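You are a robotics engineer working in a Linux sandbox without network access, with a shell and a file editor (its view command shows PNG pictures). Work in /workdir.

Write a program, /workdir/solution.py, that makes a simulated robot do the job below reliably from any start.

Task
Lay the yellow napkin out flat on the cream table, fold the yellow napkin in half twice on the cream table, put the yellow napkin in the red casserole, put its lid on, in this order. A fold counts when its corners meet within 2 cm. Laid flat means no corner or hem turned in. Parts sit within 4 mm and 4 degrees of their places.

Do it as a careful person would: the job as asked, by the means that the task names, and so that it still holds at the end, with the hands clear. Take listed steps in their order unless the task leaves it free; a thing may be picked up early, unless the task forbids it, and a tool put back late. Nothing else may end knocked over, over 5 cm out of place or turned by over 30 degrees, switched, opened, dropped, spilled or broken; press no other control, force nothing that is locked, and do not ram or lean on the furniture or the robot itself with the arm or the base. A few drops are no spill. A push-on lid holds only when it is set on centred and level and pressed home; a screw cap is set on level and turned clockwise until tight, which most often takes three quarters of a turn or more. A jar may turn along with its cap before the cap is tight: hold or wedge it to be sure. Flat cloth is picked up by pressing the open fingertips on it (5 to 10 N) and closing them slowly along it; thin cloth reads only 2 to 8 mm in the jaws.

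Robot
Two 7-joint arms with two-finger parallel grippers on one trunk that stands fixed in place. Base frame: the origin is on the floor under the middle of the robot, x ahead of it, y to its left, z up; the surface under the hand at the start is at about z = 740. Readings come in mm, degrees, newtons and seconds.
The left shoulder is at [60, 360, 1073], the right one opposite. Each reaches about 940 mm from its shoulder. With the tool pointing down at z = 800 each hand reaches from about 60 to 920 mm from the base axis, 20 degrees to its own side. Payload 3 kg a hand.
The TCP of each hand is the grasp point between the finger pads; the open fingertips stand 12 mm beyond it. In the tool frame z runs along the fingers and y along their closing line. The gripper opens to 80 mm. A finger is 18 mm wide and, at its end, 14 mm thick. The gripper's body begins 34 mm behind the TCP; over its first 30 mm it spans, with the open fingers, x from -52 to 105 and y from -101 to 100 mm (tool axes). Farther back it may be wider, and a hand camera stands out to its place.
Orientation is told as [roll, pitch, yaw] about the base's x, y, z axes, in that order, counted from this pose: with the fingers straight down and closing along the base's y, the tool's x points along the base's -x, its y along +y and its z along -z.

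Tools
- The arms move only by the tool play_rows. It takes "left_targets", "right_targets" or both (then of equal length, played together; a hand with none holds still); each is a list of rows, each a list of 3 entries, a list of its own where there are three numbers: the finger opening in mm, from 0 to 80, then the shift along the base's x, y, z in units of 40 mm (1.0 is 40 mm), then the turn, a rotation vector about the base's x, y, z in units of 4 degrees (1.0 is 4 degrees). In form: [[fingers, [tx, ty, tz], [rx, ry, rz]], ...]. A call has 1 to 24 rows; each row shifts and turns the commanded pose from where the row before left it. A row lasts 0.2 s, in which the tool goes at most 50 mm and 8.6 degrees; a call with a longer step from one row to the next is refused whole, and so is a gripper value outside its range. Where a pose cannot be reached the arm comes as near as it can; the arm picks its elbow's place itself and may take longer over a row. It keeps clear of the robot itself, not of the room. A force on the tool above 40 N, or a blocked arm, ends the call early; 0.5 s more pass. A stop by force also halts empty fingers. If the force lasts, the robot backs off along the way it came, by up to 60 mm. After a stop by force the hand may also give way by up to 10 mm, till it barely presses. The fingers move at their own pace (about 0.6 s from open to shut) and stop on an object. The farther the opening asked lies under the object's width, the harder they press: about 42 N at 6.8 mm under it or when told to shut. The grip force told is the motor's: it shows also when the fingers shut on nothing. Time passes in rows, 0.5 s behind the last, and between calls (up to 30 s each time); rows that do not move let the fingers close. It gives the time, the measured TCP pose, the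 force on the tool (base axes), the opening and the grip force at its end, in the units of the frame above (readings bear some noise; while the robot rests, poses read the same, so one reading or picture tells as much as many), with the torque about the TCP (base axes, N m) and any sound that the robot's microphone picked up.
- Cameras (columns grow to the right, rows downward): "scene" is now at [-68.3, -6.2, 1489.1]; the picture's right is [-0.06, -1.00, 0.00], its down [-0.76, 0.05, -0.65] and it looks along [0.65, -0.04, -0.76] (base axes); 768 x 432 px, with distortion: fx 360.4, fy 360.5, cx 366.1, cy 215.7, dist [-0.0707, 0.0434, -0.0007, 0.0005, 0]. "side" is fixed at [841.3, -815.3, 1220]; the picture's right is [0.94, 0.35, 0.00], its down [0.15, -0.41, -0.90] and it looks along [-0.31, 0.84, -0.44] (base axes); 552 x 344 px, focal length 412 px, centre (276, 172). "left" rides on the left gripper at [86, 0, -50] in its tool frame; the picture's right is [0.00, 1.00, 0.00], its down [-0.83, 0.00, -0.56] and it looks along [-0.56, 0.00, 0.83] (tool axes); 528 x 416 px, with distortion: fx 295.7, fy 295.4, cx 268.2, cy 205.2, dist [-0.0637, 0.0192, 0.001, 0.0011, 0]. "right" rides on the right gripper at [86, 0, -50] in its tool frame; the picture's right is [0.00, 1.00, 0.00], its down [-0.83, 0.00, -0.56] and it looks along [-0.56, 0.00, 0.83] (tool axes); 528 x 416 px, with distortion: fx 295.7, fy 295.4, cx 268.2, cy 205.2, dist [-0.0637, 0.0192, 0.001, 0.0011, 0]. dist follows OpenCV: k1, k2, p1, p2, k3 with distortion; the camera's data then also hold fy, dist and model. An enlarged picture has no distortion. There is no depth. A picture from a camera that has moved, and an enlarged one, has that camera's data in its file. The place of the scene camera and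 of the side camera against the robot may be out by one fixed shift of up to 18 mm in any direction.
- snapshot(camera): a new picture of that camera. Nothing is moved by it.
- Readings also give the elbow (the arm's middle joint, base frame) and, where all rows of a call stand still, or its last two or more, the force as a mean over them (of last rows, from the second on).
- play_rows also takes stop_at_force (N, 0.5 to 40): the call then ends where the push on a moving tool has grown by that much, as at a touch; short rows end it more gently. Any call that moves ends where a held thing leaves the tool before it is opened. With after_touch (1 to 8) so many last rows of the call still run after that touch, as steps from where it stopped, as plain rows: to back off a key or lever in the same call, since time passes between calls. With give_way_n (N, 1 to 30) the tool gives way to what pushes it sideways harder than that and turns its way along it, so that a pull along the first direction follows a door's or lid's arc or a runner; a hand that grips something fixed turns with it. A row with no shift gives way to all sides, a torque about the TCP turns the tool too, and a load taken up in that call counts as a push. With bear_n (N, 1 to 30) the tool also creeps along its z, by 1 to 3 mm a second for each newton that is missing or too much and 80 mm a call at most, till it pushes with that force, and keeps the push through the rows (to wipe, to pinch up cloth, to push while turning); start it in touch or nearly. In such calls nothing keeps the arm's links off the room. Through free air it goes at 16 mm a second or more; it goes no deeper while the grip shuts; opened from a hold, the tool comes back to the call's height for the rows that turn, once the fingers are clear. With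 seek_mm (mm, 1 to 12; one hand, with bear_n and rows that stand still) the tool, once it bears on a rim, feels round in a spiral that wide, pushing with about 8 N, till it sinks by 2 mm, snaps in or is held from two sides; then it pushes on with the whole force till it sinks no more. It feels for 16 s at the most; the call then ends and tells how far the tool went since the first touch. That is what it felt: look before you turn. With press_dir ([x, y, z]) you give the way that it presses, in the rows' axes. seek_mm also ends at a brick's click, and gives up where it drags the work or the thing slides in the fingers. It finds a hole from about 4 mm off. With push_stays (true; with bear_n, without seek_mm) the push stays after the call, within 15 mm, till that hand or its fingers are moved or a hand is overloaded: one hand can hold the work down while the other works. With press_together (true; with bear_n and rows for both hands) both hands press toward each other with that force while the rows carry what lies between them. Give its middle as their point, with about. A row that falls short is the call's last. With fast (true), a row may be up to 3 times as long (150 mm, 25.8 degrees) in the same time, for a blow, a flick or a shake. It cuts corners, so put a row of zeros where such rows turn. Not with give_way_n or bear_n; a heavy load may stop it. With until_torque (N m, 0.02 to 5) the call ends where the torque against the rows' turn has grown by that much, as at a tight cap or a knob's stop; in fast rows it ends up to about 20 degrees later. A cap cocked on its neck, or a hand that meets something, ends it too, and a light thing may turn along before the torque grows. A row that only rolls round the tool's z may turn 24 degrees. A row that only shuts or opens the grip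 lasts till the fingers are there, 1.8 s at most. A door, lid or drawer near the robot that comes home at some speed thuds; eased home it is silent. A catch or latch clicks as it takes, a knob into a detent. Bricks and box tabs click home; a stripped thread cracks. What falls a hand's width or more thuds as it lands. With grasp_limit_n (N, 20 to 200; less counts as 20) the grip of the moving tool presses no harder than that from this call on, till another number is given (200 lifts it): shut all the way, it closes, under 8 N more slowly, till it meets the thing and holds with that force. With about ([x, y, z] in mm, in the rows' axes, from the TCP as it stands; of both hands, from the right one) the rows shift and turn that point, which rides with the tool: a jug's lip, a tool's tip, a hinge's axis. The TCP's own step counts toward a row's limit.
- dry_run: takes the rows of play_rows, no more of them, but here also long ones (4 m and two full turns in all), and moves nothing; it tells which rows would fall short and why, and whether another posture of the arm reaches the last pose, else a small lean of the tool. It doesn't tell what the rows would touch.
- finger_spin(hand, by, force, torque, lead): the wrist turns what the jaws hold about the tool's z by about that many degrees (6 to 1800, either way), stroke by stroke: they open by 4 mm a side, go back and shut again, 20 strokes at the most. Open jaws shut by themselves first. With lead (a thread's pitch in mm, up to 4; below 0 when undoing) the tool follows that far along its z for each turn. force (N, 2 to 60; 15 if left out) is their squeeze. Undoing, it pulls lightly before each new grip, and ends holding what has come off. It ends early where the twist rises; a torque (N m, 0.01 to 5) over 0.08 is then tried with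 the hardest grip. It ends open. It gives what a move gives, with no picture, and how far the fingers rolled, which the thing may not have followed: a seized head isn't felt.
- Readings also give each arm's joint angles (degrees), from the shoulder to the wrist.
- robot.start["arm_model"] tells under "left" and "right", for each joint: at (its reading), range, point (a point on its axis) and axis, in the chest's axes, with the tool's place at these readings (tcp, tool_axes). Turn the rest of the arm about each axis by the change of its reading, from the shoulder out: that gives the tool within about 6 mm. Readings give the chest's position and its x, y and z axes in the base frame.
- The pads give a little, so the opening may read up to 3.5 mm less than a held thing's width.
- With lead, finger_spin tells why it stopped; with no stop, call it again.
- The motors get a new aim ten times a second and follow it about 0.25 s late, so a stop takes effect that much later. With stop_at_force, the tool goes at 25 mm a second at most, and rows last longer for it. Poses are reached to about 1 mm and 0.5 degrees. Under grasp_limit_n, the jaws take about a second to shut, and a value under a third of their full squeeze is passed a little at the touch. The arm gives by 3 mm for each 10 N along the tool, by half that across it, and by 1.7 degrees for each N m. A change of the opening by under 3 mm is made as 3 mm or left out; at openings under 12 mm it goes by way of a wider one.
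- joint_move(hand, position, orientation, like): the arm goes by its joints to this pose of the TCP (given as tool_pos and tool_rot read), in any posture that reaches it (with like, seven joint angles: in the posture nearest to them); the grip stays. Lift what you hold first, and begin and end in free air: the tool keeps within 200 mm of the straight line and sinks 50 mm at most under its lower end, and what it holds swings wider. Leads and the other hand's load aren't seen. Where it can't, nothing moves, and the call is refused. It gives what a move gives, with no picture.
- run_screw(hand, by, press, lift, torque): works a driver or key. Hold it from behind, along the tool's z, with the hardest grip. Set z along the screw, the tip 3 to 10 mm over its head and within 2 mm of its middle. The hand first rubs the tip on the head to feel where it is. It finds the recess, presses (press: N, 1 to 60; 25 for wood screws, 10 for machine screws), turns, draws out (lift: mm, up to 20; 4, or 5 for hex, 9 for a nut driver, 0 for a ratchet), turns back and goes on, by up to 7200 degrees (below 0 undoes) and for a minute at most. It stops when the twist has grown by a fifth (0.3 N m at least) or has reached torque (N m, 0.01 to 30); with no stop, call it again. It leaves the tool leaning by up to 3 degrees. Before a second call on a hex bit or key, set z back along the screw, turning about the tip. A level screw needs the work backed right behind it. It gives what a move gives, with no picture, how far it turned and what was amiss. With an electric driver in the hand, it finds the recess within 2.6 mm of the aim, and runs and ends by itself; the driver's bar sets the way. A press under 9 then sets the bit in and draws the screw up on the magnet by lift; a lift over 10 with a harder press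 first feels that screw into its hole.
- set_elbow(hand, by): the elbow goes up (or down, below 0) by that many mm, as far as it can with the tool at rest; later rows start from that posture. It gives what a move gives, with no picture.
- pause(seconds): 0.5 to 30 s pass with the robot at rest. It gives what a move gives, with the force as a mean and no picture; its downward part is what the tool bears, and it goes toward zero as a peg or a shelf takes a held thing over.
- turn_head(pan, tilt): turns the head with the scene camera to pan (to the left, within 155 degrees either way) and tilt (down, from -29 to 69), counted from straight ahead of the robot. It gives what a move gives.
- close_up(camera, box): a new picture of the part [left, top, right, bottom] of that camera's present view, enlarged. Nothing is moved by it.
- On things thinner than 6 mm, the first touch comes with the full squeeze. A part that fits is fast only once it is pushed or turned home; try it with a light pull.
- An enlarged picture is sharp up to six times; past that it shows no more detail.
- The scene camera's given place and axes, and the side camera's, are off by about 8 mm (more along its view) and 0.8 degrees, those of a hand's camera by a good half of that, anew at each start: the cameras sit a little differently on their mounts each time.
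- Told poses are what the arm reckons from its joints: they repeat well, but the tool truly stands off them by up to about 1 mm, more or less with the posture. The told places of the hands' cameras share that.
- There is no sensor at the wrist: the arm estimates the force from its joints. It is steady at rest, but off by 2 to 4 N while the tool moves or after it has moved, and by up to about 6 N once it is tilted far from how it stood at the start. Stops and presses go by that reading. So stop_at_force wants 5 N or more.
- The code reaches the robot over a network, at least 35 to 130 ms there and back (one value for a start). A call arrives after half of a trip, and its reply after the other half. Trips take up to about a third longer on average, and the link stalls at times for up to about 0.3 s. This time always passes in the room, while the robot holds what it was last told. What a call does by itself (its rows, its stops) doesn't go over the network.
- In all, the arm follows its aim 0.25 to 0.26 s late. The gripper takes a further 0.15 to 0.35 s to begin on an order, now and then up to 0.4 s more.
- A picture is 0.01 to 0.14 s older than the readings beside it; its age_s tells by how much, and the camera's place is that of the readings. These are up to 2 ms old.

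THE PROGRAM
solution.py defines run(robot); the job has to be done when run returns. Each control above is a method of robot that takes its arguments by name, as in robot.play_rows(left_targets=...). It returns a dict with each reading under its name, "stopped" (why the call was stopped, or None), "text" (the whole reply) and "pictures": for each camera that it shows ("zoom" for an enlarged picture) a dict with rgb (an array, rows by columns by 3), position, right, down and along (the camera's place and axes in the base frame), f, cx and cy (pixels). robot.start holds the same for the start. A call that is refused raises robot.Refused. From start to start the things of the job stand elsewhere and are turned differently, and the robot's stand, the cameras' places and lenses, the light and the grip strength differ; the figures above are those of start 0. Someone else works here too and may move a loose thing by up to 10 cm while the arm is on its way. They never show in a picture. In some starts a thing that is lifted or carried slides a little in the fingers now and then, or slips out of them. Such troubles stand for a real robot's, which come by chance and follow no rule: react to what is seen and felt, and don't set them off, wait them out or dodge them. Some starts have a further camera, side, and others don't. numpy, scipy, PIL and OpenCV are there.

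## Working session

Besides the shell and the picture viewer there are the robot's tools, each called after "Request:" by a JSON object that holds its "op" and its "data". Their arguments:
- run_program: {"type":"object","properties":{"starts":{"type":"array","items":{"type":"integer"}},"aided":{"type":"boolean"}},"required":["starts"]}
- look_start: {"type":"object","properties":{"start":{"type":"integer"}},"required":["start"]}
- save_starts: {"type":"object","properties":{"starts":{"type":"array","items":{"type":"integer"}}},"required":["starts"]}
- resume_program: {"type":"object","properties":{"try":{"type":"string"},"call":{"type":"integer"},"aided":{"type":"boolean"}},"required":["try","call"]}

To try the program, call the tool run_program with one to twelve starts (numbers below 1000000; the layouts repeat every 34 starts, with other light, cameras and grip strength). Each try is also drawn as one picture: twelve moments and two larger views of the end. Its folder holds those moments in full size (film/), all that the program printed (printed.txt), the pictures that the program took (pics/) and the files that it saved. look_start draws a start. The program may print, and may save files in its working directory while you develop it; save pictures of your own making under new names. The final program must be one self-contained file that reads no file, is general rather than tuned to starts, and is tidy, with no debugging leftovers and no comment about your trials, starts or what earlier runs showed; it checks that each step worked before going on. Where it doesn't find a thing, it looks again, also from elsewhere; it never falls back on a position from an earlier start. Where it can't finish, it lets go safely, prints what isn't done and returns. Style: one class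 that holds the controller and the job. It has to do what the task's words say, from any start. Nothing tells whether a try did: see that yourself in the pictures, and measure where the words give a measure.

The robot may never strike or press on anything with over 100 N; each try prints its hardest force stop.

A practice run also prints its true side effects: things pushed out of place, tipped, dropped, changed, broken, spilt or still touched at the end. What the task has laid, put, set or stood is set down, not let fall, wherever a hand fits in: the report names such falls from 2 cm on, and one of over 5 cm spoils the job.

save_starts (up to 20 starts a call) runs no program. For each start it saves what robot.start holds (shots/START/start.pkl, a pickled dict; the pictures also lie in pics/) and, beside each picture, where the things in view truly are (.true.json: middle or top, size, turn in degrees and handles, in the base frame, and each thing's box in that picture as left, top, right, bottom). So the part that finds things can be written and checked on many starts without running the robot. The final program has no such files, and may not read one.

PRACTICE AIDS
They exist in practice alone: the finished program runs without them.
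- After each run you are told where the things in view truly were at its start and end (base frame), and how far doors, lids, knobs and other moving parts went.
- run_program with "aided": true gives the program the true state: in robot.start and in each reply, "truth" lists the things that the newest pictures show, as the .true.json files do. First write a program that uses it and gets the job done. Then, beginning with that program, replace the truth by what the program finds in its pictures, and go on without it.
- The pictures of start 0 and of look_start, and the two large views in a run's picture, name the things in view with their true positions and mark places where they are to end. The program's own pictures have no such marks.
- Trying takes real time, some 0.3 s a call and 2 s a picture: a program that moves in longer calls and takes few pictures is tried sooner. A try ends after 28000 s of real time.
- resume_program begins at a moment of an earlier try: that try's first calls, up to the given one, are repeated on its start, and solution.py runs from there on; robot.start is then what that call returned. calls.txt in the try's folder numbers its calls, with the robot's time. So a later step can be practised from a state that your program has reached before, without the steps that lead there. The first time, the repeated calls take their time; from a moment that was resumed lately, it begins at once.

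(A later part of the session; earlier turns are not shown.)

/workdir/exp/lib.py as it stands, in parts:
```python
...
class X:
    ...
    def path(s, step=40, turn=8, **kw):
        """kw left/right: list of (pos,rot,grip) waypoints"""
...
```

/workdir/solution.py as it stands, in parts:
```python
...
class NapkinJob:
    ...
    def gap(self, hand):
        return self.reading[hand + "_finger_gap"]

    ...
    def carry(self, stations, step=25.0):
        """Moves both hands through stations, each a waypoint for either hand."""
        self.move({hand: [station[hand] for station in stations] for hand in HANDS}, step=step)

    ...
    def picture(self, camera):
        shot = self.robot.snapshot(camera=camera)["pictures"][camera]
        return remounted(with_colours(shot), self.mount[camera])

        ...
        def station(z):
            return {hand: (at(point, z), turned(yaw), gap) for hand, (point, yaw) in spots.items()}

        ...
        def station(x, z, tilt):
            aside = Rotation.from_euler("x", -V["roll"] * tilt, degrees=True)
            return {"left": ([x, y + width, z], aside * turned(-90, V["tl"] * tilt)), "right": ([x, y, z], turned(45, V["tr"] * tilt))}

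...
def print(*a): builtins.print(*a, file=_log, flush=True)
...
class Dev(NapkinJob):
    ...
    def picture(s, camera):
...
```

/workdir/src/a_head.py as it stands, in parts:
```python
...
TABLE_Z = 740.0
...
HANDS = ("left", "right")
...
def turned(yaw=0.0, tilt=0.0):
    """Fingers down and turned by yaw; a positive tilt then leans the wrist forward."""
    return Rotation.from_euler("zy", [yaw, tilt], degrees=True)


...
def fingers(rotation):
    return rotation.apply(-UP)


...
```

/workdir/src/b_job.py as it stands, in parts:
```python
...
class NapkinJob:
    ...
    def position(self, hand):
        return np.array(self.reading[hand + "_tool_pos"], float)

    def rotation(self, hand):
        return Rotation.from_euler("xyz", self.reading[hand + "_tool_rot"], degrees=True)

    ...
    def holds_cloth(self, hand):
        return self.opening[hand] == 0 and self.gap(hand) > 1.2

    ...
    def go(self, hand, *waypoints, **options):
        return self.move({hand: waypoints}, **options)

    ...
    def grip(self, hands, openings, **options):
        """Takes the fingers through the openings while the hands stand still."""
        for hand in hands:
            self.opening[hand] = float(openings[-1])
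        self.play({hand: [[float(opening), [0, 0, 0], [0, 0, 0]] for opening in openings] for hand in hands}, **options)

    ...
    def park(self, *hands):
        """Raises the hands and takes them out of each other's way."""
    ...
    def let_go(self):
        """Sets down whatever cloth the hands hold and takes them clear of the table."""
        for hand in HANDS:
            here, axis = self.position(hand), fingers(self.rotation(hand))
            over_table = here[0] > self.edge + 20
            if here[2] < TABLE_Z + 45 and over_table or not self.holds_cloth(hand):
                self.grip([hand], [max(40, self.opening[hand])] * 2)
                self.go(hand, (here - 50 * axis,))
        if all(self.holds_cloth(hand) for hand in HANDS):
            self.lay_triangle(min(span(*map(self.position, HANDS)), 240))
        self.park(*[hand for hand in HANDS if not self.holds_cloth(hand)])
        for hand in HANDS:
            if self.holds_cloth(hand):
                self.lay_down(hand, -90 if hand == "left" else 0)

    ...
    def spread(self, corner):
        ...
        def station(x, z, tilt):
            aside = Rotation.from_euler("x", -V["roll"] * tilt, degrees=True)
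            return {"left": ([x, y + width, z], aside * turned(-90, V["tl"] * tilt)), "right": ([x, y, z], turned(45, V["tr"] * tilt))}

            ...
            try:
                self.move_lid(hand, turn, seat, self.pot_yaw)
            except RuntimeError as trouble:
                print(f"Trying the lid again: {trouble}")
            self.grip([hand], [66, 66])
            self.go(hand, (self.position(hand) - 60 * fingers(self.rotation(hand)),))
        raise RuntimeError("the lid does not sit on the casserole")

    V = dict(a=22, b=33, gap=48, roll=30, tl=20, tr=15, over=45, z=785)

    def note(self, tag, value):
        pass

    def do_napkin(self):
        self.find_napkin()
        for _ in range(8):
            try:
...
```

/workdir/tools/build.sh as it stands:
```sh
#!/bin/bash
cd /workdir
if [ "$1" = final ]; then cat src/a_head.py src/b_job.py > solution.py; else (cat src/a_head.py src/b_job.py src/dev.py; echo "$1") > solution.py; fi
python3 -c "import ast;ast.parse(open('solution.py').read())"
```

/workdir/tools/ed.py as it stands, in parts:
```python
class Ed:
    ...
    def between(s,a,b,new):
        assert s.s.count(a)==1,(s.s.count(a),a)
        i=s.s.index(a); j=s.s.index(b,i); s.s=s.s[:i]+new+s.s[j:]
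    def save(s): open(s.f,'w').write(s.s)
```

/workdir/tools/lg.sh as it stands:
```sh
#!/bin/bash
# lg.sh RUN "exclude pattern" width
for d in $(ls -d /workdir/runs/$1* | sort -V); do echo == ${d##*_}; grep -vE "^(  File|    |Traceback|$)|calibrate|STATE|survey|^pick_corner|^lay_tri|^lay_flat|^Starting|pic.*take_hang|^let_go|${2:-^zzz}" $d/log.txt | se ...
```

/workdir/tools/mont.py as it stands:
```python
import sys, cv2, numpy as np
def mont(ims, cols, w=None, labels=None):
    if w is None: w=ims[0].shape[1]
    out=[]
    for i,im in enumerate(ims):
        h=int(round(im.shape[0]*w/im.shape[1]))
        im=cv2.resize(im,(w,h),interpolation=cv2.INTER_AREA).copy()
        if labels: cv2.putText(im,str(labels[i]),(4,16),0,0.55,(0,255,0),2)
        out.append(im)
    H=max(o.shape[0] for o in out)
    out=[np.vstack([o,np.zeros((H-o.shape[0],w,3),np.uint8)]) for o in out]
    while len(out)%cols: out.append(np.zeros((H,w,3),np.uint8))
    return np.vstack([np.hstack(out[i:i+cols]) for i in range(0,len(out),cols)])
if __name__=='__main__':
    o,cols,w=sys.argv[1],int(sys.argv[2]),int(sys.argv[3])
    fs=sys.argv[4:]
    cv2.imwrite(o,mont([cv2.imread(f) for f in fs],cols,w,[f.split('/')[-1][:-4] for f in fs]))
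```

```bash
cd /workdir; tools/lg.sh 074 "pic.*pick_c" 170; python3 tools/pv.py 4 200 $(ls runs/074_*/v*{draw_in,FLAT}*.pkl | sort | head -16)
```

```text
== start107
pinch 32 55 [] gaps 79.9 1.6
take_hanging_tip 67 94 382.0 gaps 1.6 1.6 q [35,24,-7,121,110,68,-146] [24,2,9,81,0,97,63]
  pic 25 call 72 lay_triangle open 0.73 top 772 pair 216 all 381 oc [[389,486,741],[343,275,741],[538,455,741],[325,656,741]]
pinch 77 127 [] gaps 2.3 1.6
pull_taut 80 134 258.1 gaps 2.3 1.6
  pic 26 call 83 spread open 0.14 top 1045 pair 242 all 372 oc [[525,283,776],[549,278,1017],[542,550,1011],[542,569,786]]
SHORT 84 d as far as the arm can: row 24 (row 24: the arm would meet the robot's body; short by 9.0 mm and 1.0 degrees) [ -22.   11.  -26.  161.   11.   45. -154.] [58. 4
FAIL spread 84 142 RuntimeError('a pose was out of reach')
STOP 85 144 stopped in row 4 (left hand): the held thing left the tool; the commanded pose is now the measured one
FAIL lay_triangle 85 144 RuntimeError('stopped in row 4 (left hand): the held thing left the tool; the commanded pose is now the measured one')
EXC         "right": [([500,-90,1220],),([480,40 - width / 2,1100],aside)]
RuntimeError: stopped in row 4 (left hand): the held thing left the tool; the commanded pose is now the measured one
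== start108
pinch 32 53 [] gaps 80.0 1.9
take_hanging_tip 43 71 391.8 gaps 1.9 1.9 q [35,25,-4,122,112,66,-148] [24,1,9,82,0,97,33]
  pic 16 call 48 lay_triangle open 0.69 top 769 pair 219 all 381 oc [[416,459,741],[340,275,740],[533,464,741],[318,655,744]]
pinch 53 99 [] gaps 2.1 1.9
pull_taut 56 106 254.8 gaps 2.1 1.9
  pic 17 call 59 spread open 0.15 top 1044 pair 238 all 370 oc [[512,281,783],[549,276,1018],[542,552,1011],[533,564,786]]
SHORT 60 d as far as the arm can: row 24 (row 24: the arm would meet the robot's body; short by 9.0 mm and 1.0 degrees) [ -26.   10.  -22.  161.   10.   45. -154.] [56. 4
FAIL spread 60 115 RuntimeError('a pose was out of reach')
STOP 61 117 stopped in row 4 (left hand): the force on the tool passed its limit at 47 N (the readings are from after the stop); the commanded pose is now the mea
FAIL lay_triangle 61 117 RuntimeError('stopped in row 4 (left hand): the force on the tool passed its limit at 47 N (the readings are from after the stop); the commanded 
EXC / 2,1100],aside)]
RuntimeError: stopped in row 4 (left hand): the force on the tool passed its limit at 47 N (the readings are from after the stop); the commanded pose is now the measured 
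== start109
pinch 32 53 [] gaps 80.0 2.3
take_hanging_tip 43 71 376.0 gaps 1.9 2.3 q [36,22,-4,124,113,65,-147] [19,1,14,82,0,97,34]
  pic 16 call 48 lay_triangle open 0.72 top 778 pair 194 all 356 oc [[362,481,741],[344,288,741],[525,452,741],[313,642,755]]
pinch 53 103 [] gaps 2.1 2.2
pull_taut 56 109 245.4 gaps 2.1 2.3
  pic 17 call 59 spread open 0.15 top 1045 pair 234 all 357 oc [[527,266,781],[555,283,1013],[543,538,1012],[527,551,789]]
SHORT 60  as far as the arm can: row 24 (row 24: the arm would meet the robot's body; short by 10.0 mm and 1.0 degrees) [ -26.   10.  -21.  163.   10.   44. -153.] [53. 4
FAIL spread 60 118 RuntimeError('a pose was out of reach')
STOP 61 119 stopped in row 4 (right hand): the held thing left the tool; the commanded pose is now the measured one
FAIL lay_triangle 61 119 RuntimeError('stopped in row 4 (right hand): the held thing left the tool; the commanded pose is now the measured one')
EXC        "right": [([500,-90,1220],),([480,40 - width / 2,1100],aside)]
RuntimeError: stopped in row 4 (right hand): the held thing left the tool; the commanded pose is now the measured one
== start110
pinch 32 48 [] gaps 80.0 2.0
take_hanging_tip 43 65 377.1 gaps 1.6 2.0 q [34,22,-4,123,111,66,-147] [32,1,2,81,0,97,33]
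  pic 16 call 48 lay_triangle open 0.67 top 770 pair 214 all 374 oc [[409,448,741],[343,269,741],[533,450,741],[319,642,741]]
pinch 53 93 [] gaps 2.0 2.0
pull_taut 56 99 243.2 gaps 2.0 2.0
  pic 17 call 59 spread open 0.17 top 1044 pair 227 all 357 oc [[511,256,792],[556,277,1014],[541,538,1009],[530,541,786]]
SHORT 60 d as far as the arm can: row 24 (row 24: the arm would meet the robot's body; short by 9.0 mm and 1.0 degrees) [ -14.   11.  -31.  163.   14.   44. -155.] [61. 4
FAIL spread 60 108 RuntimeError('a pose was out of reach')
STOP 61 109 stopped in row 4 (left hand): the force on the tool passed its limit at 40 N (the readings are from after the stop); the commanded pose is now the mea
FAIL lay_triangle 61 109 RuntimeError('stopped in row 4 (left hand): the force on the tool passed its limit at 40 N (the readings are from after the stop); the commanded 
EXC / 2,1100],aside)]
RuntimeError: stopped in row 4 (left hand): the force on the tool passed its limit at 40 N (the readings are from after the stop); the commanded pose is now the measured 
== start111
pinch 32 52 [] gaps 80.0 2.3
take_hanging_tip 43 68 389.7 gaps 1.8 2.3 q [34,22,-6,126,111,68,-149] [28,2,5,81,0,98,33]
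  pic 16 call 48 lay_triangle open 0.73 top 772 pair 215 all 385 oc [[382,481,741],[335,271,741],[527,459,741],[309,655,741]]
pinch 53 97 [] gaps 2.4 2.2
pull_taut 56 103 261.3 gaps 2.4 2.3
  pic 17 call 59 spread open 0.13 top 1044 pair 244 all 377 oc [[530,293,773],[551,277,1016],[550,554,1015],[538,575,786]]
SHORT 60  as far as the arm can: row 24 (row 24: the arm would meet the robot's body; short by 10.0 mm and 1.0 degrees) [ -17.   12.  -30.  161.   12.   46. -156.] [60. 4
FAIL spread 60 111 RuntimeError('a pose was out of reach')
STOP 61 113 stopped in row 4 (left hand): the held thing left the tool; the commanded pose is now the measured one
FAIL lay_triangle 61 113 RuntimeError('stopped in row 4 (left hand): the held thing left the tool; the commanded pose is now the measured one')
EXC         "right": [([500,-90,1220],),([480,40 - width / 2,1100],aside)]
RuntimeError: stopped in row 4 (left hand): the held thing left the tool; the commanded pose is now the measured one
== start112
pinch 34 54 [] gaps 80.0 1.9
take_hanging_tip 45 71 392.9 gaps 1.8 1.9 q [32,30,-4,114,108,67,-144] [27,2,7,81,0,98,33]
  pic 17 call 50 lay_triangle open 0.62 top 771 pair 219 all 389 oc [[523,468,741],[358,265,743],[391,481,740],[310,651,741]]
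pinch 55 96 [] gaps 2.2 1.9
pull_taut 58 103 262.2 gaps 2.2 1.9
  pic 18 call 61 spread open 0.12 top 1046 pair 225 all 355 oc [[548,563,1014],[567,285,1018],[545,274,809],[548,556,789]]
SHORT 62  as far as the arm can: row 24 (row 24: the arm would meet the robot's body; short by 10.0 mm and 1.0 degrees) [ -20.   12.  -28.  160.   12.   46. -155.] [57. 4
FAIL spread 62 111 RuntimeError('a pose was out of reach')
STOP 63 112 stopped in row 3 (right hand): the held thing left the tool; the commanded pose is now the measured one
FAIL lay_triangle 63 112 RuntimeError('stopped in row 3 (right hand): the held thing left the tool; the commanded pose is now the measured one')
EXC        "right": [([500,-90,1220],),([480,40 - width / 2,1100],aside)]
RuntimeError: stopped in row 3 (right hand): the held thing left the tool; the commanded pose is now the measured onels: cannot access 'runs/074_*/v*draw_in*.pkl': No such file or directory
ls: cannot access 'runs/074_*/v*FLAT*.pkl': No such file or directory
Traceback (most recent call last):
  File "/workdir/tools/pv.py", line 20, in <module>
    cv2.imwrite('/workdir/view/m0.png',mont([topview(f,half,raw=half==0) for f in fs],cols,min(400,1800//cols),[f.split('/')[-2].replace('start','')+' '+f.split('/')[-1][:11] for f in fs]))
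                                       ~~~~^^^^^^^^^^^^^^^^^^^^^^^^^^^^^^^^^^^^^^^^^^^^^^^^^^^^^^^^^^^^^^^^^^^^^^^^^^^^^^^^^^^^^^^^^^^^^^^^^^^^^^^^^^^^^^^^^^^^^^^^^^^^^^^^^^^^^^^^^^^^^^^^^
  File "/workdir/tools/mont.py", line 10, in mont
    H=max(o.shape[0] for o in out)
ValueError: max() iterable argument is empty
```

```bash
cd /workdir; tools/build.sh '
def DEV(job):
    job.park(*HANDS)
    y=275; w=255
    job.move({"left":[([540,y+w,1040],turned(-90),0)],"right":[([540,y,1040],turned(45),0)]})
    job.move({"left":[([450,y+w,915],)],"right":[([450,y,915],)]})
    def rows(hand,p,R):
        return [[0,((np.array(p)-job.position(hand))/40).tolist(),((R*job.rotation(hand).inv()).as_rotvec(degrees=True)/4).tolist()]]
    def ok(**k):
        t=job.robot.dry_run(**k)["text"]
        import re
        m=re.search(r"row 1: ([^;]*); short by ([\d.]*)",t)
        return "ok" if not m else m.group(1)[-12:]+" "+m.group(2)
    print(job.robot.dry_run(right_targets=rows("right",[150,y,785],turned(45,15)))["text"][:700])
    for yaw in (0,45):
        for tilt in (15,30,45,55):
            print("R",yaw,tilt,[ok(right_targets=rows("right",[x,y,780],turned(yaw,tilt))) for x in (225,205,185,165)])
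    for yaw,tilt,roll in ((-90,20,30),(-90,0,45),(-90,30,30),(-45,45,0),(-45,30,20),(-20,45,15),(-45,45,20),(0,45,20),(0,55,0)):
        print("L",yaw,tilt,roll,[ok(left_targets=rows("left",[x,y+w,780],Rotation.from_euler("x",-roll,degrees=True)*turned(yaw,tilt))) for x in (225,205,185,165)])
'
```

```text
(no output)
```

Request:
{"op": "run_program", "data": {"starts": [107], "aided": true}}

```text
start 107: the program ran to its end; ended at 10 s after 5 calls; force stops 0; side effects: none; picture: runs/075_start107/film.png
truly, at the start (base frame, mm): yellow napkin middle [658.0, -383.0, 745.0], its own corners [[579.0, -384.0, 741.0], [490.0, -491.0, 742.0], [665.0, -319.0, 743.0], [848.0, -306.0, 751.0]], 54% lying open; cream table top [647.0, 245.0, 740.0], turned -90.0 degrees; hot box top [415.0, -120.0, 748.0], turned -90.0 degrees; red casserole lid middle [789.0, -56.0, 763.0], turned 97.0 degrees; red casserole middle [415.0, -120.0, 775.0], turned -90.0 degrees
truly, at the end (base frame, mm): yellow napkin middle [658.0, -383.0, 745.0], its own corners [[579.0, -384.0, 741.0], [490.0, -491.0, 742.0], [665.0, -319.0, 743.0], [848.0, -306.0, 751.0]], 54% lying open; cream table top [647.0, 245.0, 740.0], turned -90.0 degrees; hot box top [415.0, -120.0, 748.0], turned -90.0 degrees; red casserole lid middle [789.0, -56.0, 763.0], turned 97.0 degrees; red casserole middle [415.0, -120.0, 775.0], turned -90.0 degrees
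```

```bash
cd /workdir; cat runs/075*/log.txt
```

```text
EXC  print(job.robot.dry_run(right_targets=rows("right",[150,y,785],turned(45,15)))["text"][:700])
          ~~~~~~~~~~~~~~~~~^^^^^^^^^^^^^^^^^^^^^^^^^^^^^^^^^^^^^^^^^^^^^^^^^^^^^^^
  File "solution.py", line 1025, in call
    if 'short by' in o.get('text', ''): print('SHORT', s.n, [l for l in o['text'].split('\n') if 'short by' in l][0][-110:], np.round(o['left_joint angles']), np.round(o['right_joint angles']))
                                                                                                                                      ~^^^^^^^^^^^^^^^^^^^^^
KeyError: 'left_joint angles'
```

```bash
cd /workdir; sed -i "s/if 'short by' in o.get('text', ''): print/if name != 'dry_run' and 'short by' in o.get('text', ''): print/" src/dev.py solution.py
```

```text
(no output)
```

Request:
{"op": "run_program", "data": {"starts": [107], "aided": true}}

```text
start 107: the program ran to its end; ended at 13 s after 73 calls; force stops 0; side effects: none; picture: runs/076_start107/film.png
truly, at the start (base frame, mm): yellow napkin middle [658.0, -383.0, 745.0], its own corners [[579.0, -384.0, 741.0], [490.0, -491.0, 742.0], [665.0, -319.0, 743.0], [848.0, -306.0, 751.0]], 54% lying open; cream table top [647.0, 245.0, 740.0], turned -90.0 degrees; hot box top [415.0, -120.0, 748.0], turned -90.0 degrees; red casserole lid middle [789.0, -56.0, 763.0], turned 97.0 degrees; red casserole middle [415.0, -120.0, 775.0], turned -90.0 degrees
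truly, at the end (base frame, mm): yellow napkin middle [658.0, -383.0, 745.0], its own corners [[579.0, -384.0, 741.0], [490.0, -491.0, 742.0], [665.0, -319.0, 743.0], [848.0, -306.0, 751.0]], 54% lying open; cream table top [647.0, 245.0, 740.0], turned -90.0 degrees; hot box top [415.0, -120.0, 748.0], turned -90.0 degrees; red casserole lid middle [789.0, -56.0, 763.0], turned 97.0 degrees; red casserole middle [415.0, -120.0, 775.0], turned -90.0 degrees
```

```bash
cd /workdir; cat runs/076*/log.txt
```

```text
right hand would fall short: row 1 (row 1: the arm would meet the robot's body; short by 66.0 mm and 4.0 degrees; no clear posture reaches the last pose from here)
R 0 15 ['ok', 'ok', "robot's body 11.0", "robot's body 24.0"]
R 0 30 ['ok', 'ok', 'ok', 'ok']
R 0 45 ['ok', 'ok', 'ok', 'ok']
R 0 55 ['ok', 'ok', 'ok', 'ok']
R 45 15 ['ok', "robot's body 16.0", "robot's body 36.0", "robot's body 55.0"]
R 45 30 ['ok', 'ok', "robot's body 14.0", "robot's body 34.0"]
R 45 45 ['ok', 'ok', 'ok', "robot's body 11.0"]
R 45 55 ['ok', 'ok', 'ok', 'ok']
L -90 20 30 ['ok', 'ok', 'ok', 'ok']
L -90 0 45 ['ok', 'ok', 'ok', 'ok']
L -90 30 30 ['ok', 'ok', 'ok', 'ok']
L -45 45 0 ['ok', 'ok', 'ok', 'ok']
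L -45 30 20 ['ok', 'ok', 'ok', 'ok']
L -20 45 15 ['ok', 'ok', 'ok', 'ok']
L -45 45 20 ['ok', 'ok', 'ok', 'ok']
L 0 45 20 ['ok', 'ok', 'ok', 'ok']
L 0 55 0 ['ok', 'ok', 'ok', 'ok']
```

```bash
cd /workdir; python3 - <<'E'
import sys; sys.path.insert(0,'tools'); from ed import Ed
e=Ed('src/b_job.py')
e.between('''        for hand in HANDS:
            here, axis = self.position(hand), fingers''','''        self.park(*[hand for hand in HANDS if not''','''        for hand in HANDS:
            here, axis = self.position(hand), fingers(self.rotation(hand))
            on_table = here[0] > self.edge + 20 and here[2] < TABLE_Z + 45
            if on_table or not self.holds_cloth(hand) or all(map(self.holds_cloth, HANDS)):
                with suppress(RuntimeError):
                    self.grip([hand], [max(40, self.opening[hand])] * 2)
                    self.go(hand, (here - 50 * axis,))
''')
e.rep('turned(45, V["tr"] * tilt))}','turned(45 - 40 * tilt, V["tr"] * tilt))}')
e.rep("tr=15, over=45, z=785","tr=30, over=45, z=780")
e.save()
E
tools/build.sh 'def DEV(job): FLAT(job)'
```

```text
(no output)
```

Request:
{"op": "run_program", "data": {"starts": [107,108,109,110,111,112], "aided": true}}

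```text
start 107: the program ran to its end; ended at 150 s after 77 calls; force stops 1, the hardest at 40 N; side effects: none; picture: runs/077_start107/film.png
truly, at the start (base frame, mm): yellow napkin middle [658.0, -383.0, 745.0], its own corners [[579.0, -384.0, 741.0], [490.0, -491.0, 742.0], [665.0, -319.0, 743.0], [848.0, -306.0, 751.0]], 54% lying open; cream table top [647.0, 245.0, 740.0], turned -90.0 degrees; hot box top [415.0, -120.0, 748.0], turned -90.0 degrees; red casserole lid middle [789.0, -56.0, 763.0], turned 97.0 degrees; red casserole middle [415.0, -120.0, 775.0], turned -90.0 degrees
truly, at the end (base frame, mm): yellow napkin middle [272.0, 381.0, 686.0], its own corners [[376.0, 245.0, 741.0], [231.0, 238.0, 580.0], [237.0, 507.0, 555.0], [360.0, 537.0, 741.0]], 45% lying open; cream table top [647.0, 245.0, 740.0], turned -90.0 degrees; hot box top [415.0, -120.0, 748.0], turned -90.0 degrees; red casserole lid middle [789.0, -56.0, 763.0], turned 97.0 degrees

start 108: the program ran to its end; ended at 201 s after 93 calls; force stops 0; side effects: none; picture: runs/077_start108/film.png
truly, at the start (base frame, mm): yellow napkin middle [674.0, -275.0, 746.0], its own corners [[599.0, -276.0, 741.0], [495.0, -367.0, 745.0], [691.0, -210.0, 753.0], [870.0, -220.0, 750.0]], 51% lying open; cream table top [647.0, 345.0, 740.0], turned -90.0 degrees; hot box top [415.0, -20.0, 748.0], turned -90.0 degrees; red casserole lid middle [753.0, 4.0, 763.0], turned -112.0 degrees; red casserole middle [415.0, -20.0, 775.0], turned -90.0 degrees
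truly, at the end (base frame, mm): yellow napkin middle [394.0, 401.0, 741.0], its own corners [[565.0, 270.0, 741.0], [279.0, 243.0, 759.0], [231.0, 525.0, 735.0], [526.0, 565.0, 741.0]], 100% lying open; cream table top [647.0, 345.0, 740.0], turned -90.0 degrees; hot box top [415.0, -20.0, 748.0], turned -90.0 degrees; red casserole lid middle [753.0, 4.0, 763.0], turned -112.0 degrees

start 109: the program ran to its end; ended at 143 s after 75 calls; force stops 2, the hardest at 40 N; side effects: none; picture: runs/077_start109/film.png
truly, at the start (base frame, mm): yellow napkin middle [650.0, -396.0, 746.0], its own corners [[585.0, -403.0, 741.0], [476.0, -499.0, 741.0], [655.0, -334.0, 742.0], [842.0, -322.0, 748.0]], 56% lying open; cream table top [647.0, 245.0, 740.0], turned -90.0 degrees; hot box top [415.0, -120.0, 748.0], turned -90.0 degrees; red casserole lid middle [786.0, -94.0, 763.0], turned 161.0 degrees; red casserole middle [415.0, -120.0, 775.0], turned -90.0 degrees
truly, at the end (base frame, mm): yellow napkin middle [293.0, 394.0, 710.0], its own corners [[408.0, 246.0, 741.0], [259.0, 253.0, 621.0], [245.0, 532.0, 612.0], [414.0, 538.0, 741.0]], 58% lying open; cream table top [647.0, 245.0, 740.0], turned -90.0 degrees; hot box top [415.0, -120.0, 748.0], turned -90.0 degrees; red casserole lid middle [786.0, -94.0, 763.0], turned 161.0 degrees

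start 110: the program ran to its end; ended at 199 s after 93 calls; force stops 0; side effects: none; picture: runs/077_start110/film.png
truly, at the start (base frame, mm): yellow napkin middle [687.0, -239.0, 746.0], its own corners [[611.0, -233.0, 741.0], [502.0, -316.0, 742.0], [705.0, -179.0, 743.0], [886.0, -194.0, 750.0]], 54% lying open; cream table top [647.0, 395.0, 740.0], turned -90.0 degrees; hot box top [415.0, 30.0, 748.0], turned -90.0 degrees; red casserole lid middle [722.0, 110.0, 763.0], turned -121.0 degrees; red casserole middle [415.0, 30.0, 775.0], turned -90.0 degrees
truly, at the end (base frame, mm): yellow napkin middle [412.0, 399.0, 741.0], its own corners [[563.0, 253.0, 741.0], [276.0, 249.0, 755.0], [263.0, 538.0, 741.0], [561.0, 548.0, 741.0]], 100% lying open; cream table top [647.0, 395.0, 740.0], turned -90.0 degrees; hot box top [415.0, 30.0, 748.0], turned -90.0 degrees; red casserole lid middle [722.0, 110.0, 763.0], turned -121.0 degrees

start 111: the program ran to its end; ended at 147 s after 76 calls; force stops 1, the hardest at 40 N; side effects: none; picture: runs/077_start111/film.png
truly, at the start (base frame, mm): yellow napkin middle [649.0, -285.0, 746.0], its own corners [[574.0, -272.0, 741.0], [458.0, -346.0, 743.0], [669.0, -223.0, 750.0], [851.0, -260.0, 750.0]], 53% lying open; cream table top [647.0, 345.0, 740.0], turned -90.0 degrees; hot box top [415.0, -20.0, 748.0], turned -90.0 degrees; red casserole lid middle [769.0, 88.0, 763.0], turned 63.0 degrees; red casserole middle [415.0, -20.0, 775.0], turned -90.0 degrees
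truly, at the end (base frame, mm): yellow napkin middle [281.0, 408.0, 700.0], its own corners [[387.0, 267.0, 741.0], [237.0, 262.0, 595.0], [232.0, 544.0, 591.0], [389.0, 555.0, 741.0]], 51% lying open; cream table top [647.0, 345.0, 740.0], turned -90.0 degrees; hot box top [415.0, -20.0, 748.0], turned -90.0 degrees; red casserole lid middle [769.0, 88.0, 763.0], turned 63.0 degrees

start 112: the program ran to its end; ended at 130 s after 70 calls; force stops 0; side effects: none; picture: runs/077_start112/film.png
truly, at the start (base frame, mm): yellow napkin middle [690.0, -265.0, 746.0], its own corners [[619.0, -248.0, 741.0], [498.0, -324.0, 742.0], [717.0, -207.0, 743.0], [893.0, -240.0, 749.0]], 55% lying open; cream table top [647.0, 345.0, 740.0], turned -90.0 degrees; hot box top [415.0, -20.0, 748.0], turned -90.0 degrees; red casserole lid middle [713.0, 100.0, 763.0], turned 30.0 degrees; red casserole middle [415.0, -20.0, 775.0], turned -90.0 degrees
truly, at the end (base frame, mm): yellow napkin middle [286.0, 407.0, 702.0], its own corners [[392.0, 258.0, 741.0], [239.0, 265.0, 597.0], [230.0, 550.0, 602.0], [402.0, 550.0, 741.0]], 54% lying open; cream table top [647.0, 345.0, 740.0], turned -90.0 degrees; hot box top [415.0, -20.0, 748.0], turned -90.0 degrees; red casserole lid middle [713.0, 100.0, 763.0], turned 30.0 degrees
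```

```bash
cd /workdir; tools/lg.sh 077 "pic.*pick_c|^pinch.*\[\]|take_hang|pull_t|pic.*lay_t|pic.*spread" 170; python3 tools/pv.py 4 200 $(ls runs/077_*/v*{draw_in,FLAT}*.pkl | sort | head -16)
```

```text
== start107
  note q [ -26.   11.  -20.  163.   12.   43. -153.] [55. 50. 18. 92. 17. 53. 51.]
spread 64 122 True  q [-28,-20,2,162,1,38,-27] [-3,-28,-14,148,-8,60,-12]
  pic 18 call 66 draw_in open 0.47 top 748 pair 219 all 356 oc [[369,241,741],[241,247,577],[238,520,574],[380,531,741]]
STOP 71 134 stopped in row 2 (left hand): the force on the tool passed its limit at 40 N (the readings are from after the stop); the commanded pose is now the mea
FAIL draw_in 71 134 RuntimeError('stopped in row 2 (left hand): the force on the tool passed its limit at 40 N (the readings are from after the stop); the commanded pose 
== start108
  note q [ -29.   12.  -19.  161.   10.   44. -154.] [60. 49. 12. 92. 24. 54. 48.]
spread 82 178 True  q [-25,-19,-4,161,-2,38,-27] [-2,-28,-15,148,-8,60,-11]
  pic 22 call 84 draw_in open 0.53 top 748 pair 218 all 361 oc [[392,266,741],[236,267,599],[237,543,593],[397,557,741]]
draw_in 91 198  
  pic 23 call 93 FLAT open 1.0 top 759 pair 298 all 420 oc [[565,270,741],[279,243,759],[231,525,735],[526,565,741]]
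RESULT True 23 [0.9,0.83,0.95,0.88]
== start109
  note q [ -23.   10.  -22.  164.   13.   43. -154.] [52. 50. 22. 92. 14. 52. 53.]
spread 63 120 True  q [-31,-21,7,163,4,38,-29] [15,-32,-31,147,-18,62,-4]
  pic 18 call 65 draw_in open 0.58 top 757 pair 213 all 350 oc [[403,247,741],[258,253,621],[245,532,612],[414,538,741]]
STOP 70 133 stopped in row 1 (left hand): the force on the tool passed its limit at 40 N (the readings are from after the stop); the commanded pose is now the mea
FAIL draw_in 70 133 RuntimeError('stopped in row 1 (left hand): the force on the tool passed its limit at 40 N (the readings are from after the stop); the commanded pose 
STOP 71 133 stopped in row 1 (left hand): the force on the tool passed its limit at 40 N (the readings are from after the stop); the commanded pose is now the mea
== start110
  note q [ -29.   12.  -20.  161.   10.   44. -154.] [65. 48.  6. 91. 29. 56. 45.]
spread 82 176 True  q [-25,-19,-4,161,-2,38,-28] [-3,-28,-14,148,-8,60,-11]
  pic 22 call 84 draw_in open 0.55 top 748 pair 220 all 367 oc [[409,259,741],[232,238,618],[232,509,591],[389,546,741]]
draw_in 91 195  
  pic 23 call 93 FLAT open 1.0 top 755 pair 295 all 414 oc [[563,253,741],[276,249,755],[263,538,741],[561,548,741]]
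RESULT True 23 [0.91,0.93,0.94,0.93]
== start111
  note q [ -29.   12.  -19.  161.   10.   44. -154.] [57. 49. 16. 92. 19. 53. 51.]
spread 64 126 True  q [-24,-19,-5,162,-3,38,-26] [-2,-28,-15,148,-8,60,-12]
  pic 18 call 66 draw_in open 0.53 top 748 pair 220 all 361 oc [[388,265,741],[237,266,596],[233,546,596],[398,555,741]]
STOP 70 136 stopped in row 3 (left hand): the force on the tool passed its limit at 40 N (the readings are from after the stop); the commanded pose is now the mea
FAIL draw_in 70 136 RuntimeError('stopped in row 3 (left hand): the force on the tool passed its limit at 40 N (the readings are from after the stop); the commanded pose 
== start112
  note q [ -28.   12.  -20.  161.   10.   44. -154.] [56. 50. 17. 92. 19. 53. 51.]
STOP 64 120 stopped in row 3 (left hand): the arm was blocked (arm near the other arm); the commanded pose is now the measured one
FAIL spread 64 120 RuntimeError('stopped in row 3 (left hand): the arm was blocked (arm near the other arm); the commanded pose is now the measured one')
```

View /workdir/view/m0.png

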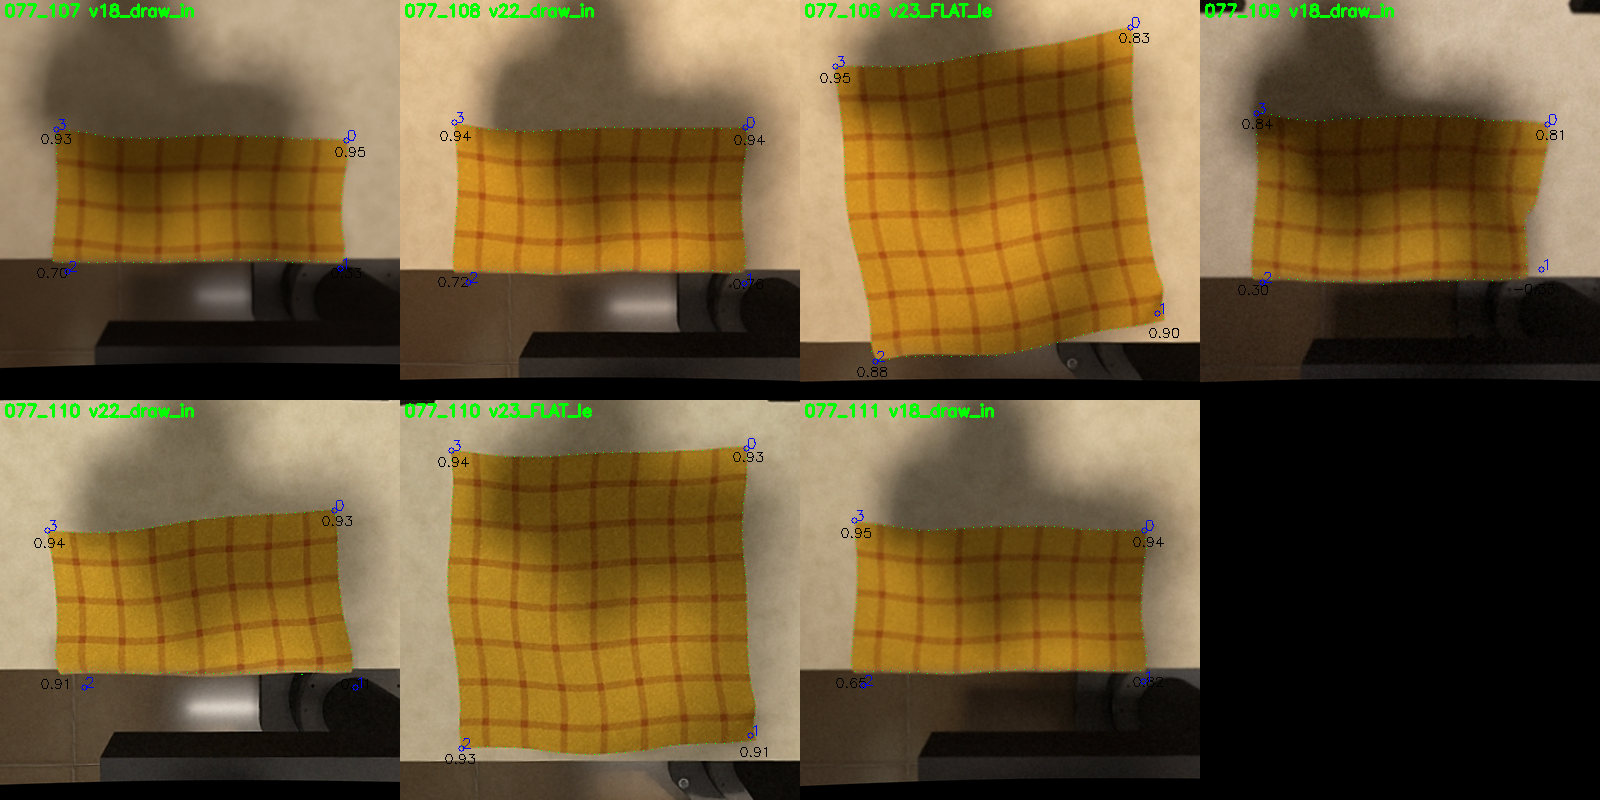

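```bash
cd /workdir; ls runs/074_start108/film runs/077_start111/film; tail -22 runs/077_start111/calls.txt | tr '\n' ';'; python3 tools/mont.py view/m0.png 2 800 $(ls runs/074_start108/film/*.png | tail -3) $(ls runs/077_start111/film/*.png | tail -5 | head -3)
```

```text
runs/074_start108/film:
00_0s.png
01_9s.png
02_22s.png
03_28s.png
04_37s.png
05_52s.png
06_64s.png
07_77s.png
08_92s.png
09_98s.png
10_110s.png
11_117s.png

runs/077_start111/film:
00_0s.png
01_8s.png
02_21s.png
03_33s.png
04_42s.png
05_58s.png
06_75s.png
07_88s.png
08_105s.png
09_116s.png
10_133s.png
11_147s.png
55 104.6 s play_rows;56 105.4 s play_rows;57 106.7 s play_rows;58 108.3 s pause;59 108.3 s snapshot;60 113.7 s play_rows;61 115.9 s play_rows;62 119.9 s play_rows;63 124.8 s play_rows;64 126.2 s joint_move;65 128.0 s play_rows;66 128.0 s snapshot;67 132.6 s play_rows;68 134.0 s play_rows;69 134.8 s play_rows;70 136.5 s play_rows;71 137.8 s play_rows;72 138.8 s play_rows;73 140.2 s play_rows;74 141.1 s play_rows;75 146.3 s play_rows;76 147.4 s joint_move;
```

View /workdir/view/m0.png

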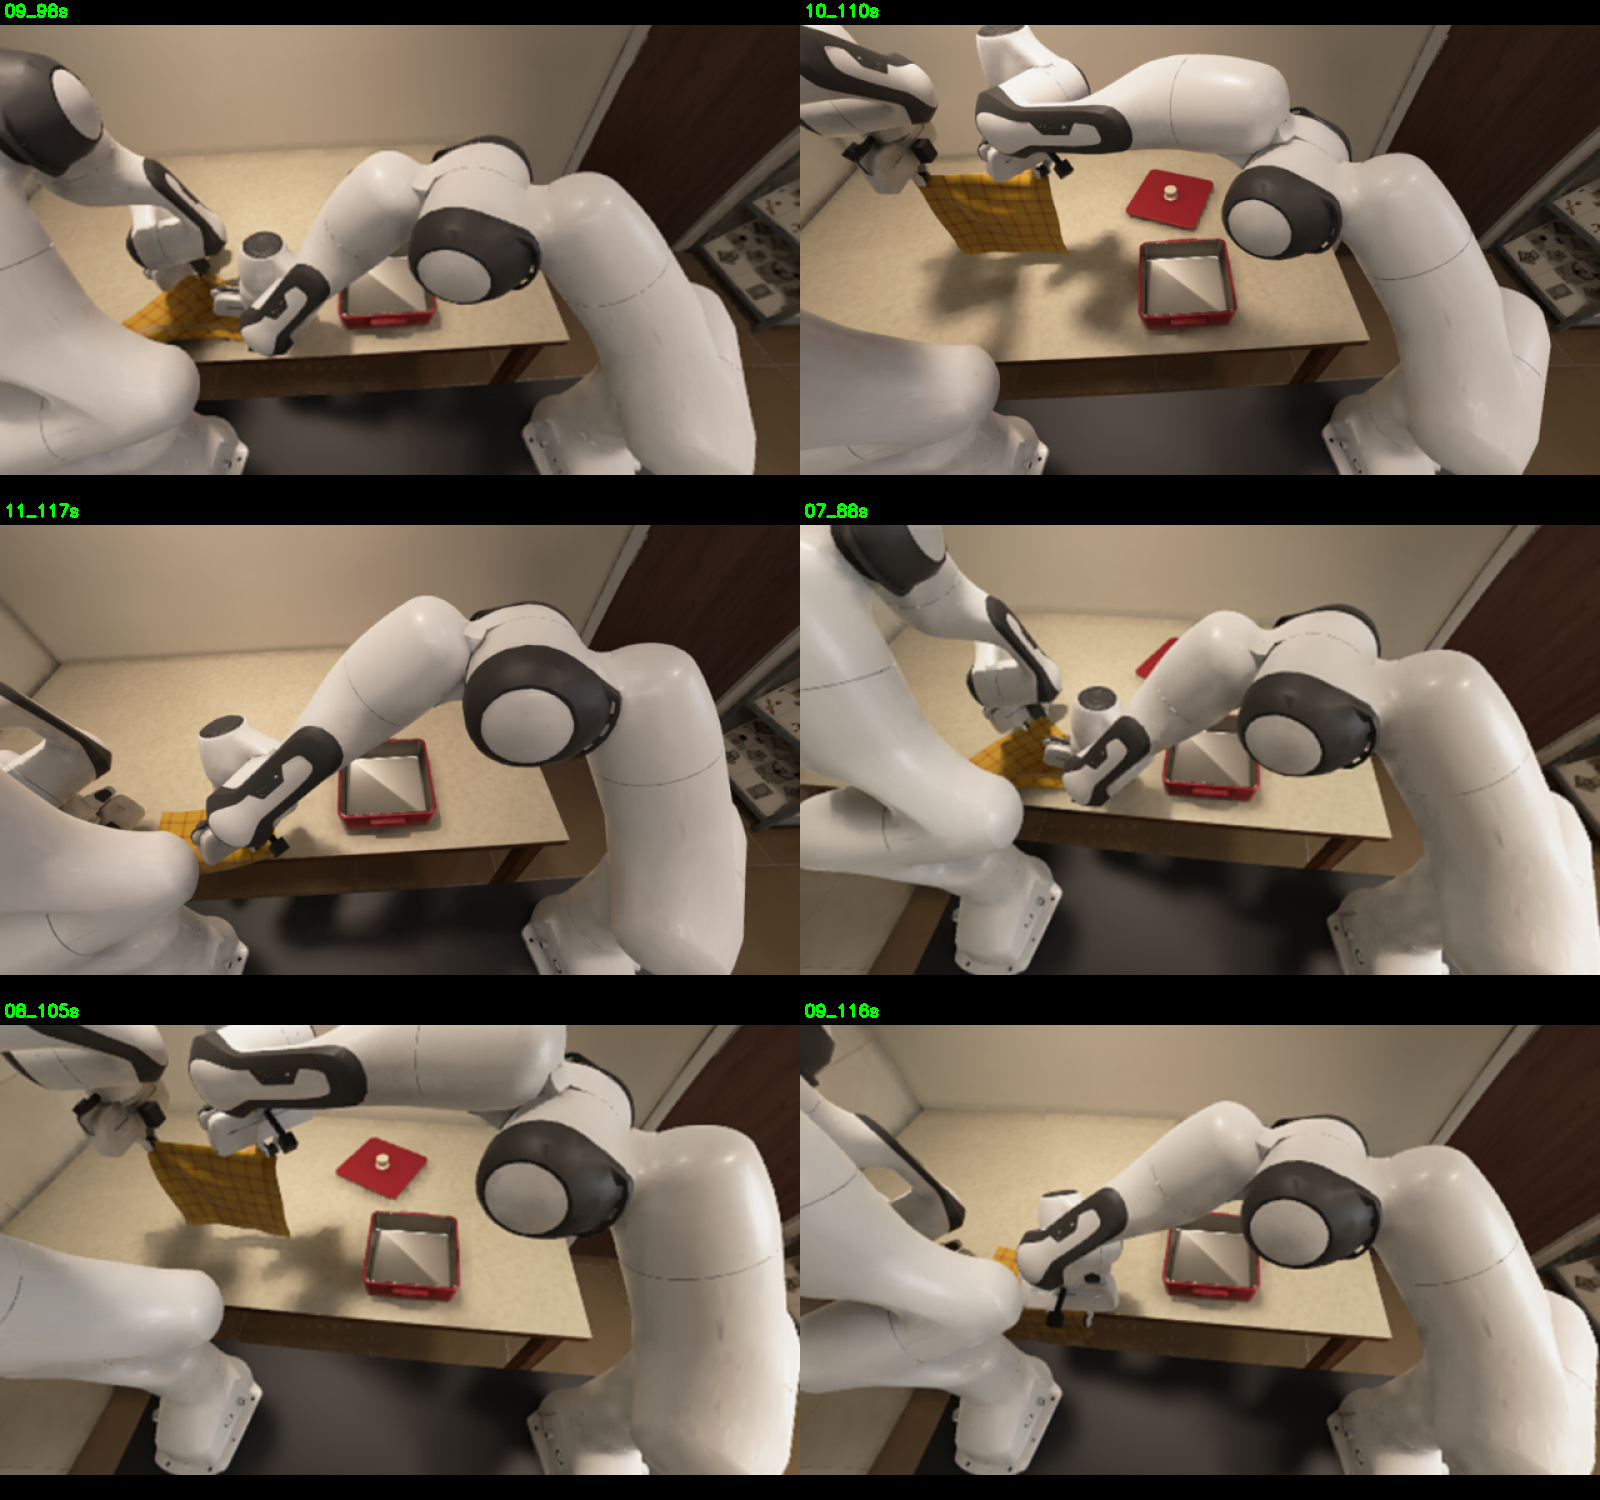

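```bash
cd /workdir; ST=$(grep STATE runs/077_start111/log.txt | cut -c7-); tools/build.sh "
def DEV(job):
    restore(job, $ST)
    y=275; far=540; width=job.position('left')[1]-y
    def station(x, z, tilt):
        aside = Rotation.from_euler('x', -30 * tilt, degrees=True)
        return {'left': ([x, y + width, z], aside * turned(-90, 20 * tilt)), 'right': ([x, y, z], turned(45 - 40 * tilt, 30 * tilt))}
    for st in [(530,1000,0),(490,957,0),(450,915,0),(380,867,0.3),(job.edge+60,820,0.6),(job.edge+10,800,0.8),(job.edge-20,788,0.9),(job.edge-45,780,1)]:
        job.carry([station(*st)],step=20); print(st); job.picture('scene')
    job.grip(HANDS,[30,50,50]); job.picture('scene'); job.wait(2); job.picture('scene')
    job.move({hand: [(job.position(hand) + [-10, 0, 70],)] for hand in HANDS}); job.picture('scene'); job.wait(5); job.picture('scene')
"
```

```text
(no output)
```

Request:
{"op": "resume_program", "data": {"try": "077_start111", "call": 59, "aided": true}}

```text
start 111: the program ran to its end; ended at 116 s after 9 calls; force stops 0; side effects: chapati cloth is still touched; picture: runs/078_start111/film.png
truly, at the start (base frame, mm): yellow napkin middle [649.0, -285.0, 746.0], its own corners [[574.0, -272.0, 741.0], [458.0, -346.0, 743.0], [669.0, -223.0, 750.0], [851.0, -260.0, 750.0]], 53% lying open; cream table top [647.0, 345.0, 740.0], turned -90.0 degrees; hot box top [415.0, -20.0, 748.0], turned -90.0 degrees; red casserole lid middle [769.0, 88.0, 763.0], turned 63.0 degrees; red casserole middle [415.0, -20.0, 775.0], turned -90.0 degrees
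truly, at the end (base frame, mm): yellow napkin middle [379.0, 410.0, 762.0], its own corners [[502.0, 270.0, 741.0], [314.0, 267.0, 797.0], [309.0, 544.0, 785.0], [511.0, 556.0, 741.0]], 68% lying open; cream table top [647.0, 345.0, 740.0], turned -90.0 degrees; hot box top [415.0, -20.0, 748.0], turned -90.0 degrees; red casserole lid middle [769.0, 88.0, 763.0], turned 63.0 degrees; red casserole middle [415.0, -20.0, 775.0], turned -90.0 degrees
```

```bash
cd /workdir; tools/lg.sh 078
```

```text
== start111
(530,1000,0)
  pic 1 call 2 DEV open 0.16 top 1003 pair 239 all 377 oc [[514,286,741],[541,274,978],[538,555,974],[523,571,746]]
(490,957,0)
  pic 2 call 4 DEV open 0.23 top 959 pair 195 all 353 oc [[517,280,741],[499,272,935],[498,554,931],[529,565,741]]
(450,915,0)
  pic 3 call 6 DEV open 0.34 top 917 pair 164 all 337 oc [[520,280,741],[460,273,893],[458,555,888],[531,566,743]]
(380,867,0.3)
  pic 4 call 8 DEV open 0.54 top 872 pair 172 all 342 oc [[523,279,741],[385,270,843],[388,549,839],[527,564,742]]
STOP 9 116 stopped in row 5 (right hand): the held thing left the tool; the commanded pose is now the measured one
EXC cture('scene')
RuntimeError: stopped in row 5 (right hand): the held thing left the tool; the commanded pose is now the measured one
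```

```bash
cd /workdir; python3 - <<'E'
s=open('solution.py').read()
s=s.replace("        job.carry([station(*st)],step=20); print(st); job.picture('scene')","        with suppress(RuntimeError): job.carry([station(*st)],step=20)\n        print(st, job.gap('left'), job.gap('right'), job.position('right'), job.reading['right_force']); job.picture('scene')")
open('solution.py','w').write(s)
E
```

```text
(no output)
```

Request:
{"op": "resume_program", "data": {"try": "077_start111", "call": 59, "aided": true}}

```text
start 111: the program ran to its end; ended at 131 s after 24 calls; force stops 0; side effects: none; picture: runs/079_start111/film.png
truly, at the start (base frame, mm): yellow napkin middle [649.0, -285.0, 746.0], its own corners [[574.0, -272.0, 741.0], [458.0, -346.0, 743.0], [669.0, -223.0, 750.0], [851.0, -260.0, 750.0]], 53% lying open; cream table top [647.0, 345.0, 740.0], turned -90.0 degrees; hot box top [415.0, -20.0, 748.0], turned -90.0 degrees; red casserole lid middle [769.0, 88.0, 763.0], turned 63.0 degrees; red casserole middle [415.0, -20.0, 775.0], turned -90.0 degrees
truly, at the end (base frame, mm): yellow napkin middle [294.0, 407.0, 710.0], its own corners [[410.0, 268.0, 741.0], [242.0, 259.0, 616.0], [239.0, 544.0, 611.0], [414.0, 554.0, 741.0]], 58% lying open; cream table top [647.0, 345.0, 740.0], turned -90.0 degrees; hot box top [415.0, -20.0, 748.0], turned -90.0 degrees; red casserole lid middle [769.0, 88.0, 763.0], turned 63.0 degrees; red casserole middle [415.0, -20.0, 775.0], turned -90.0 degrees
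```

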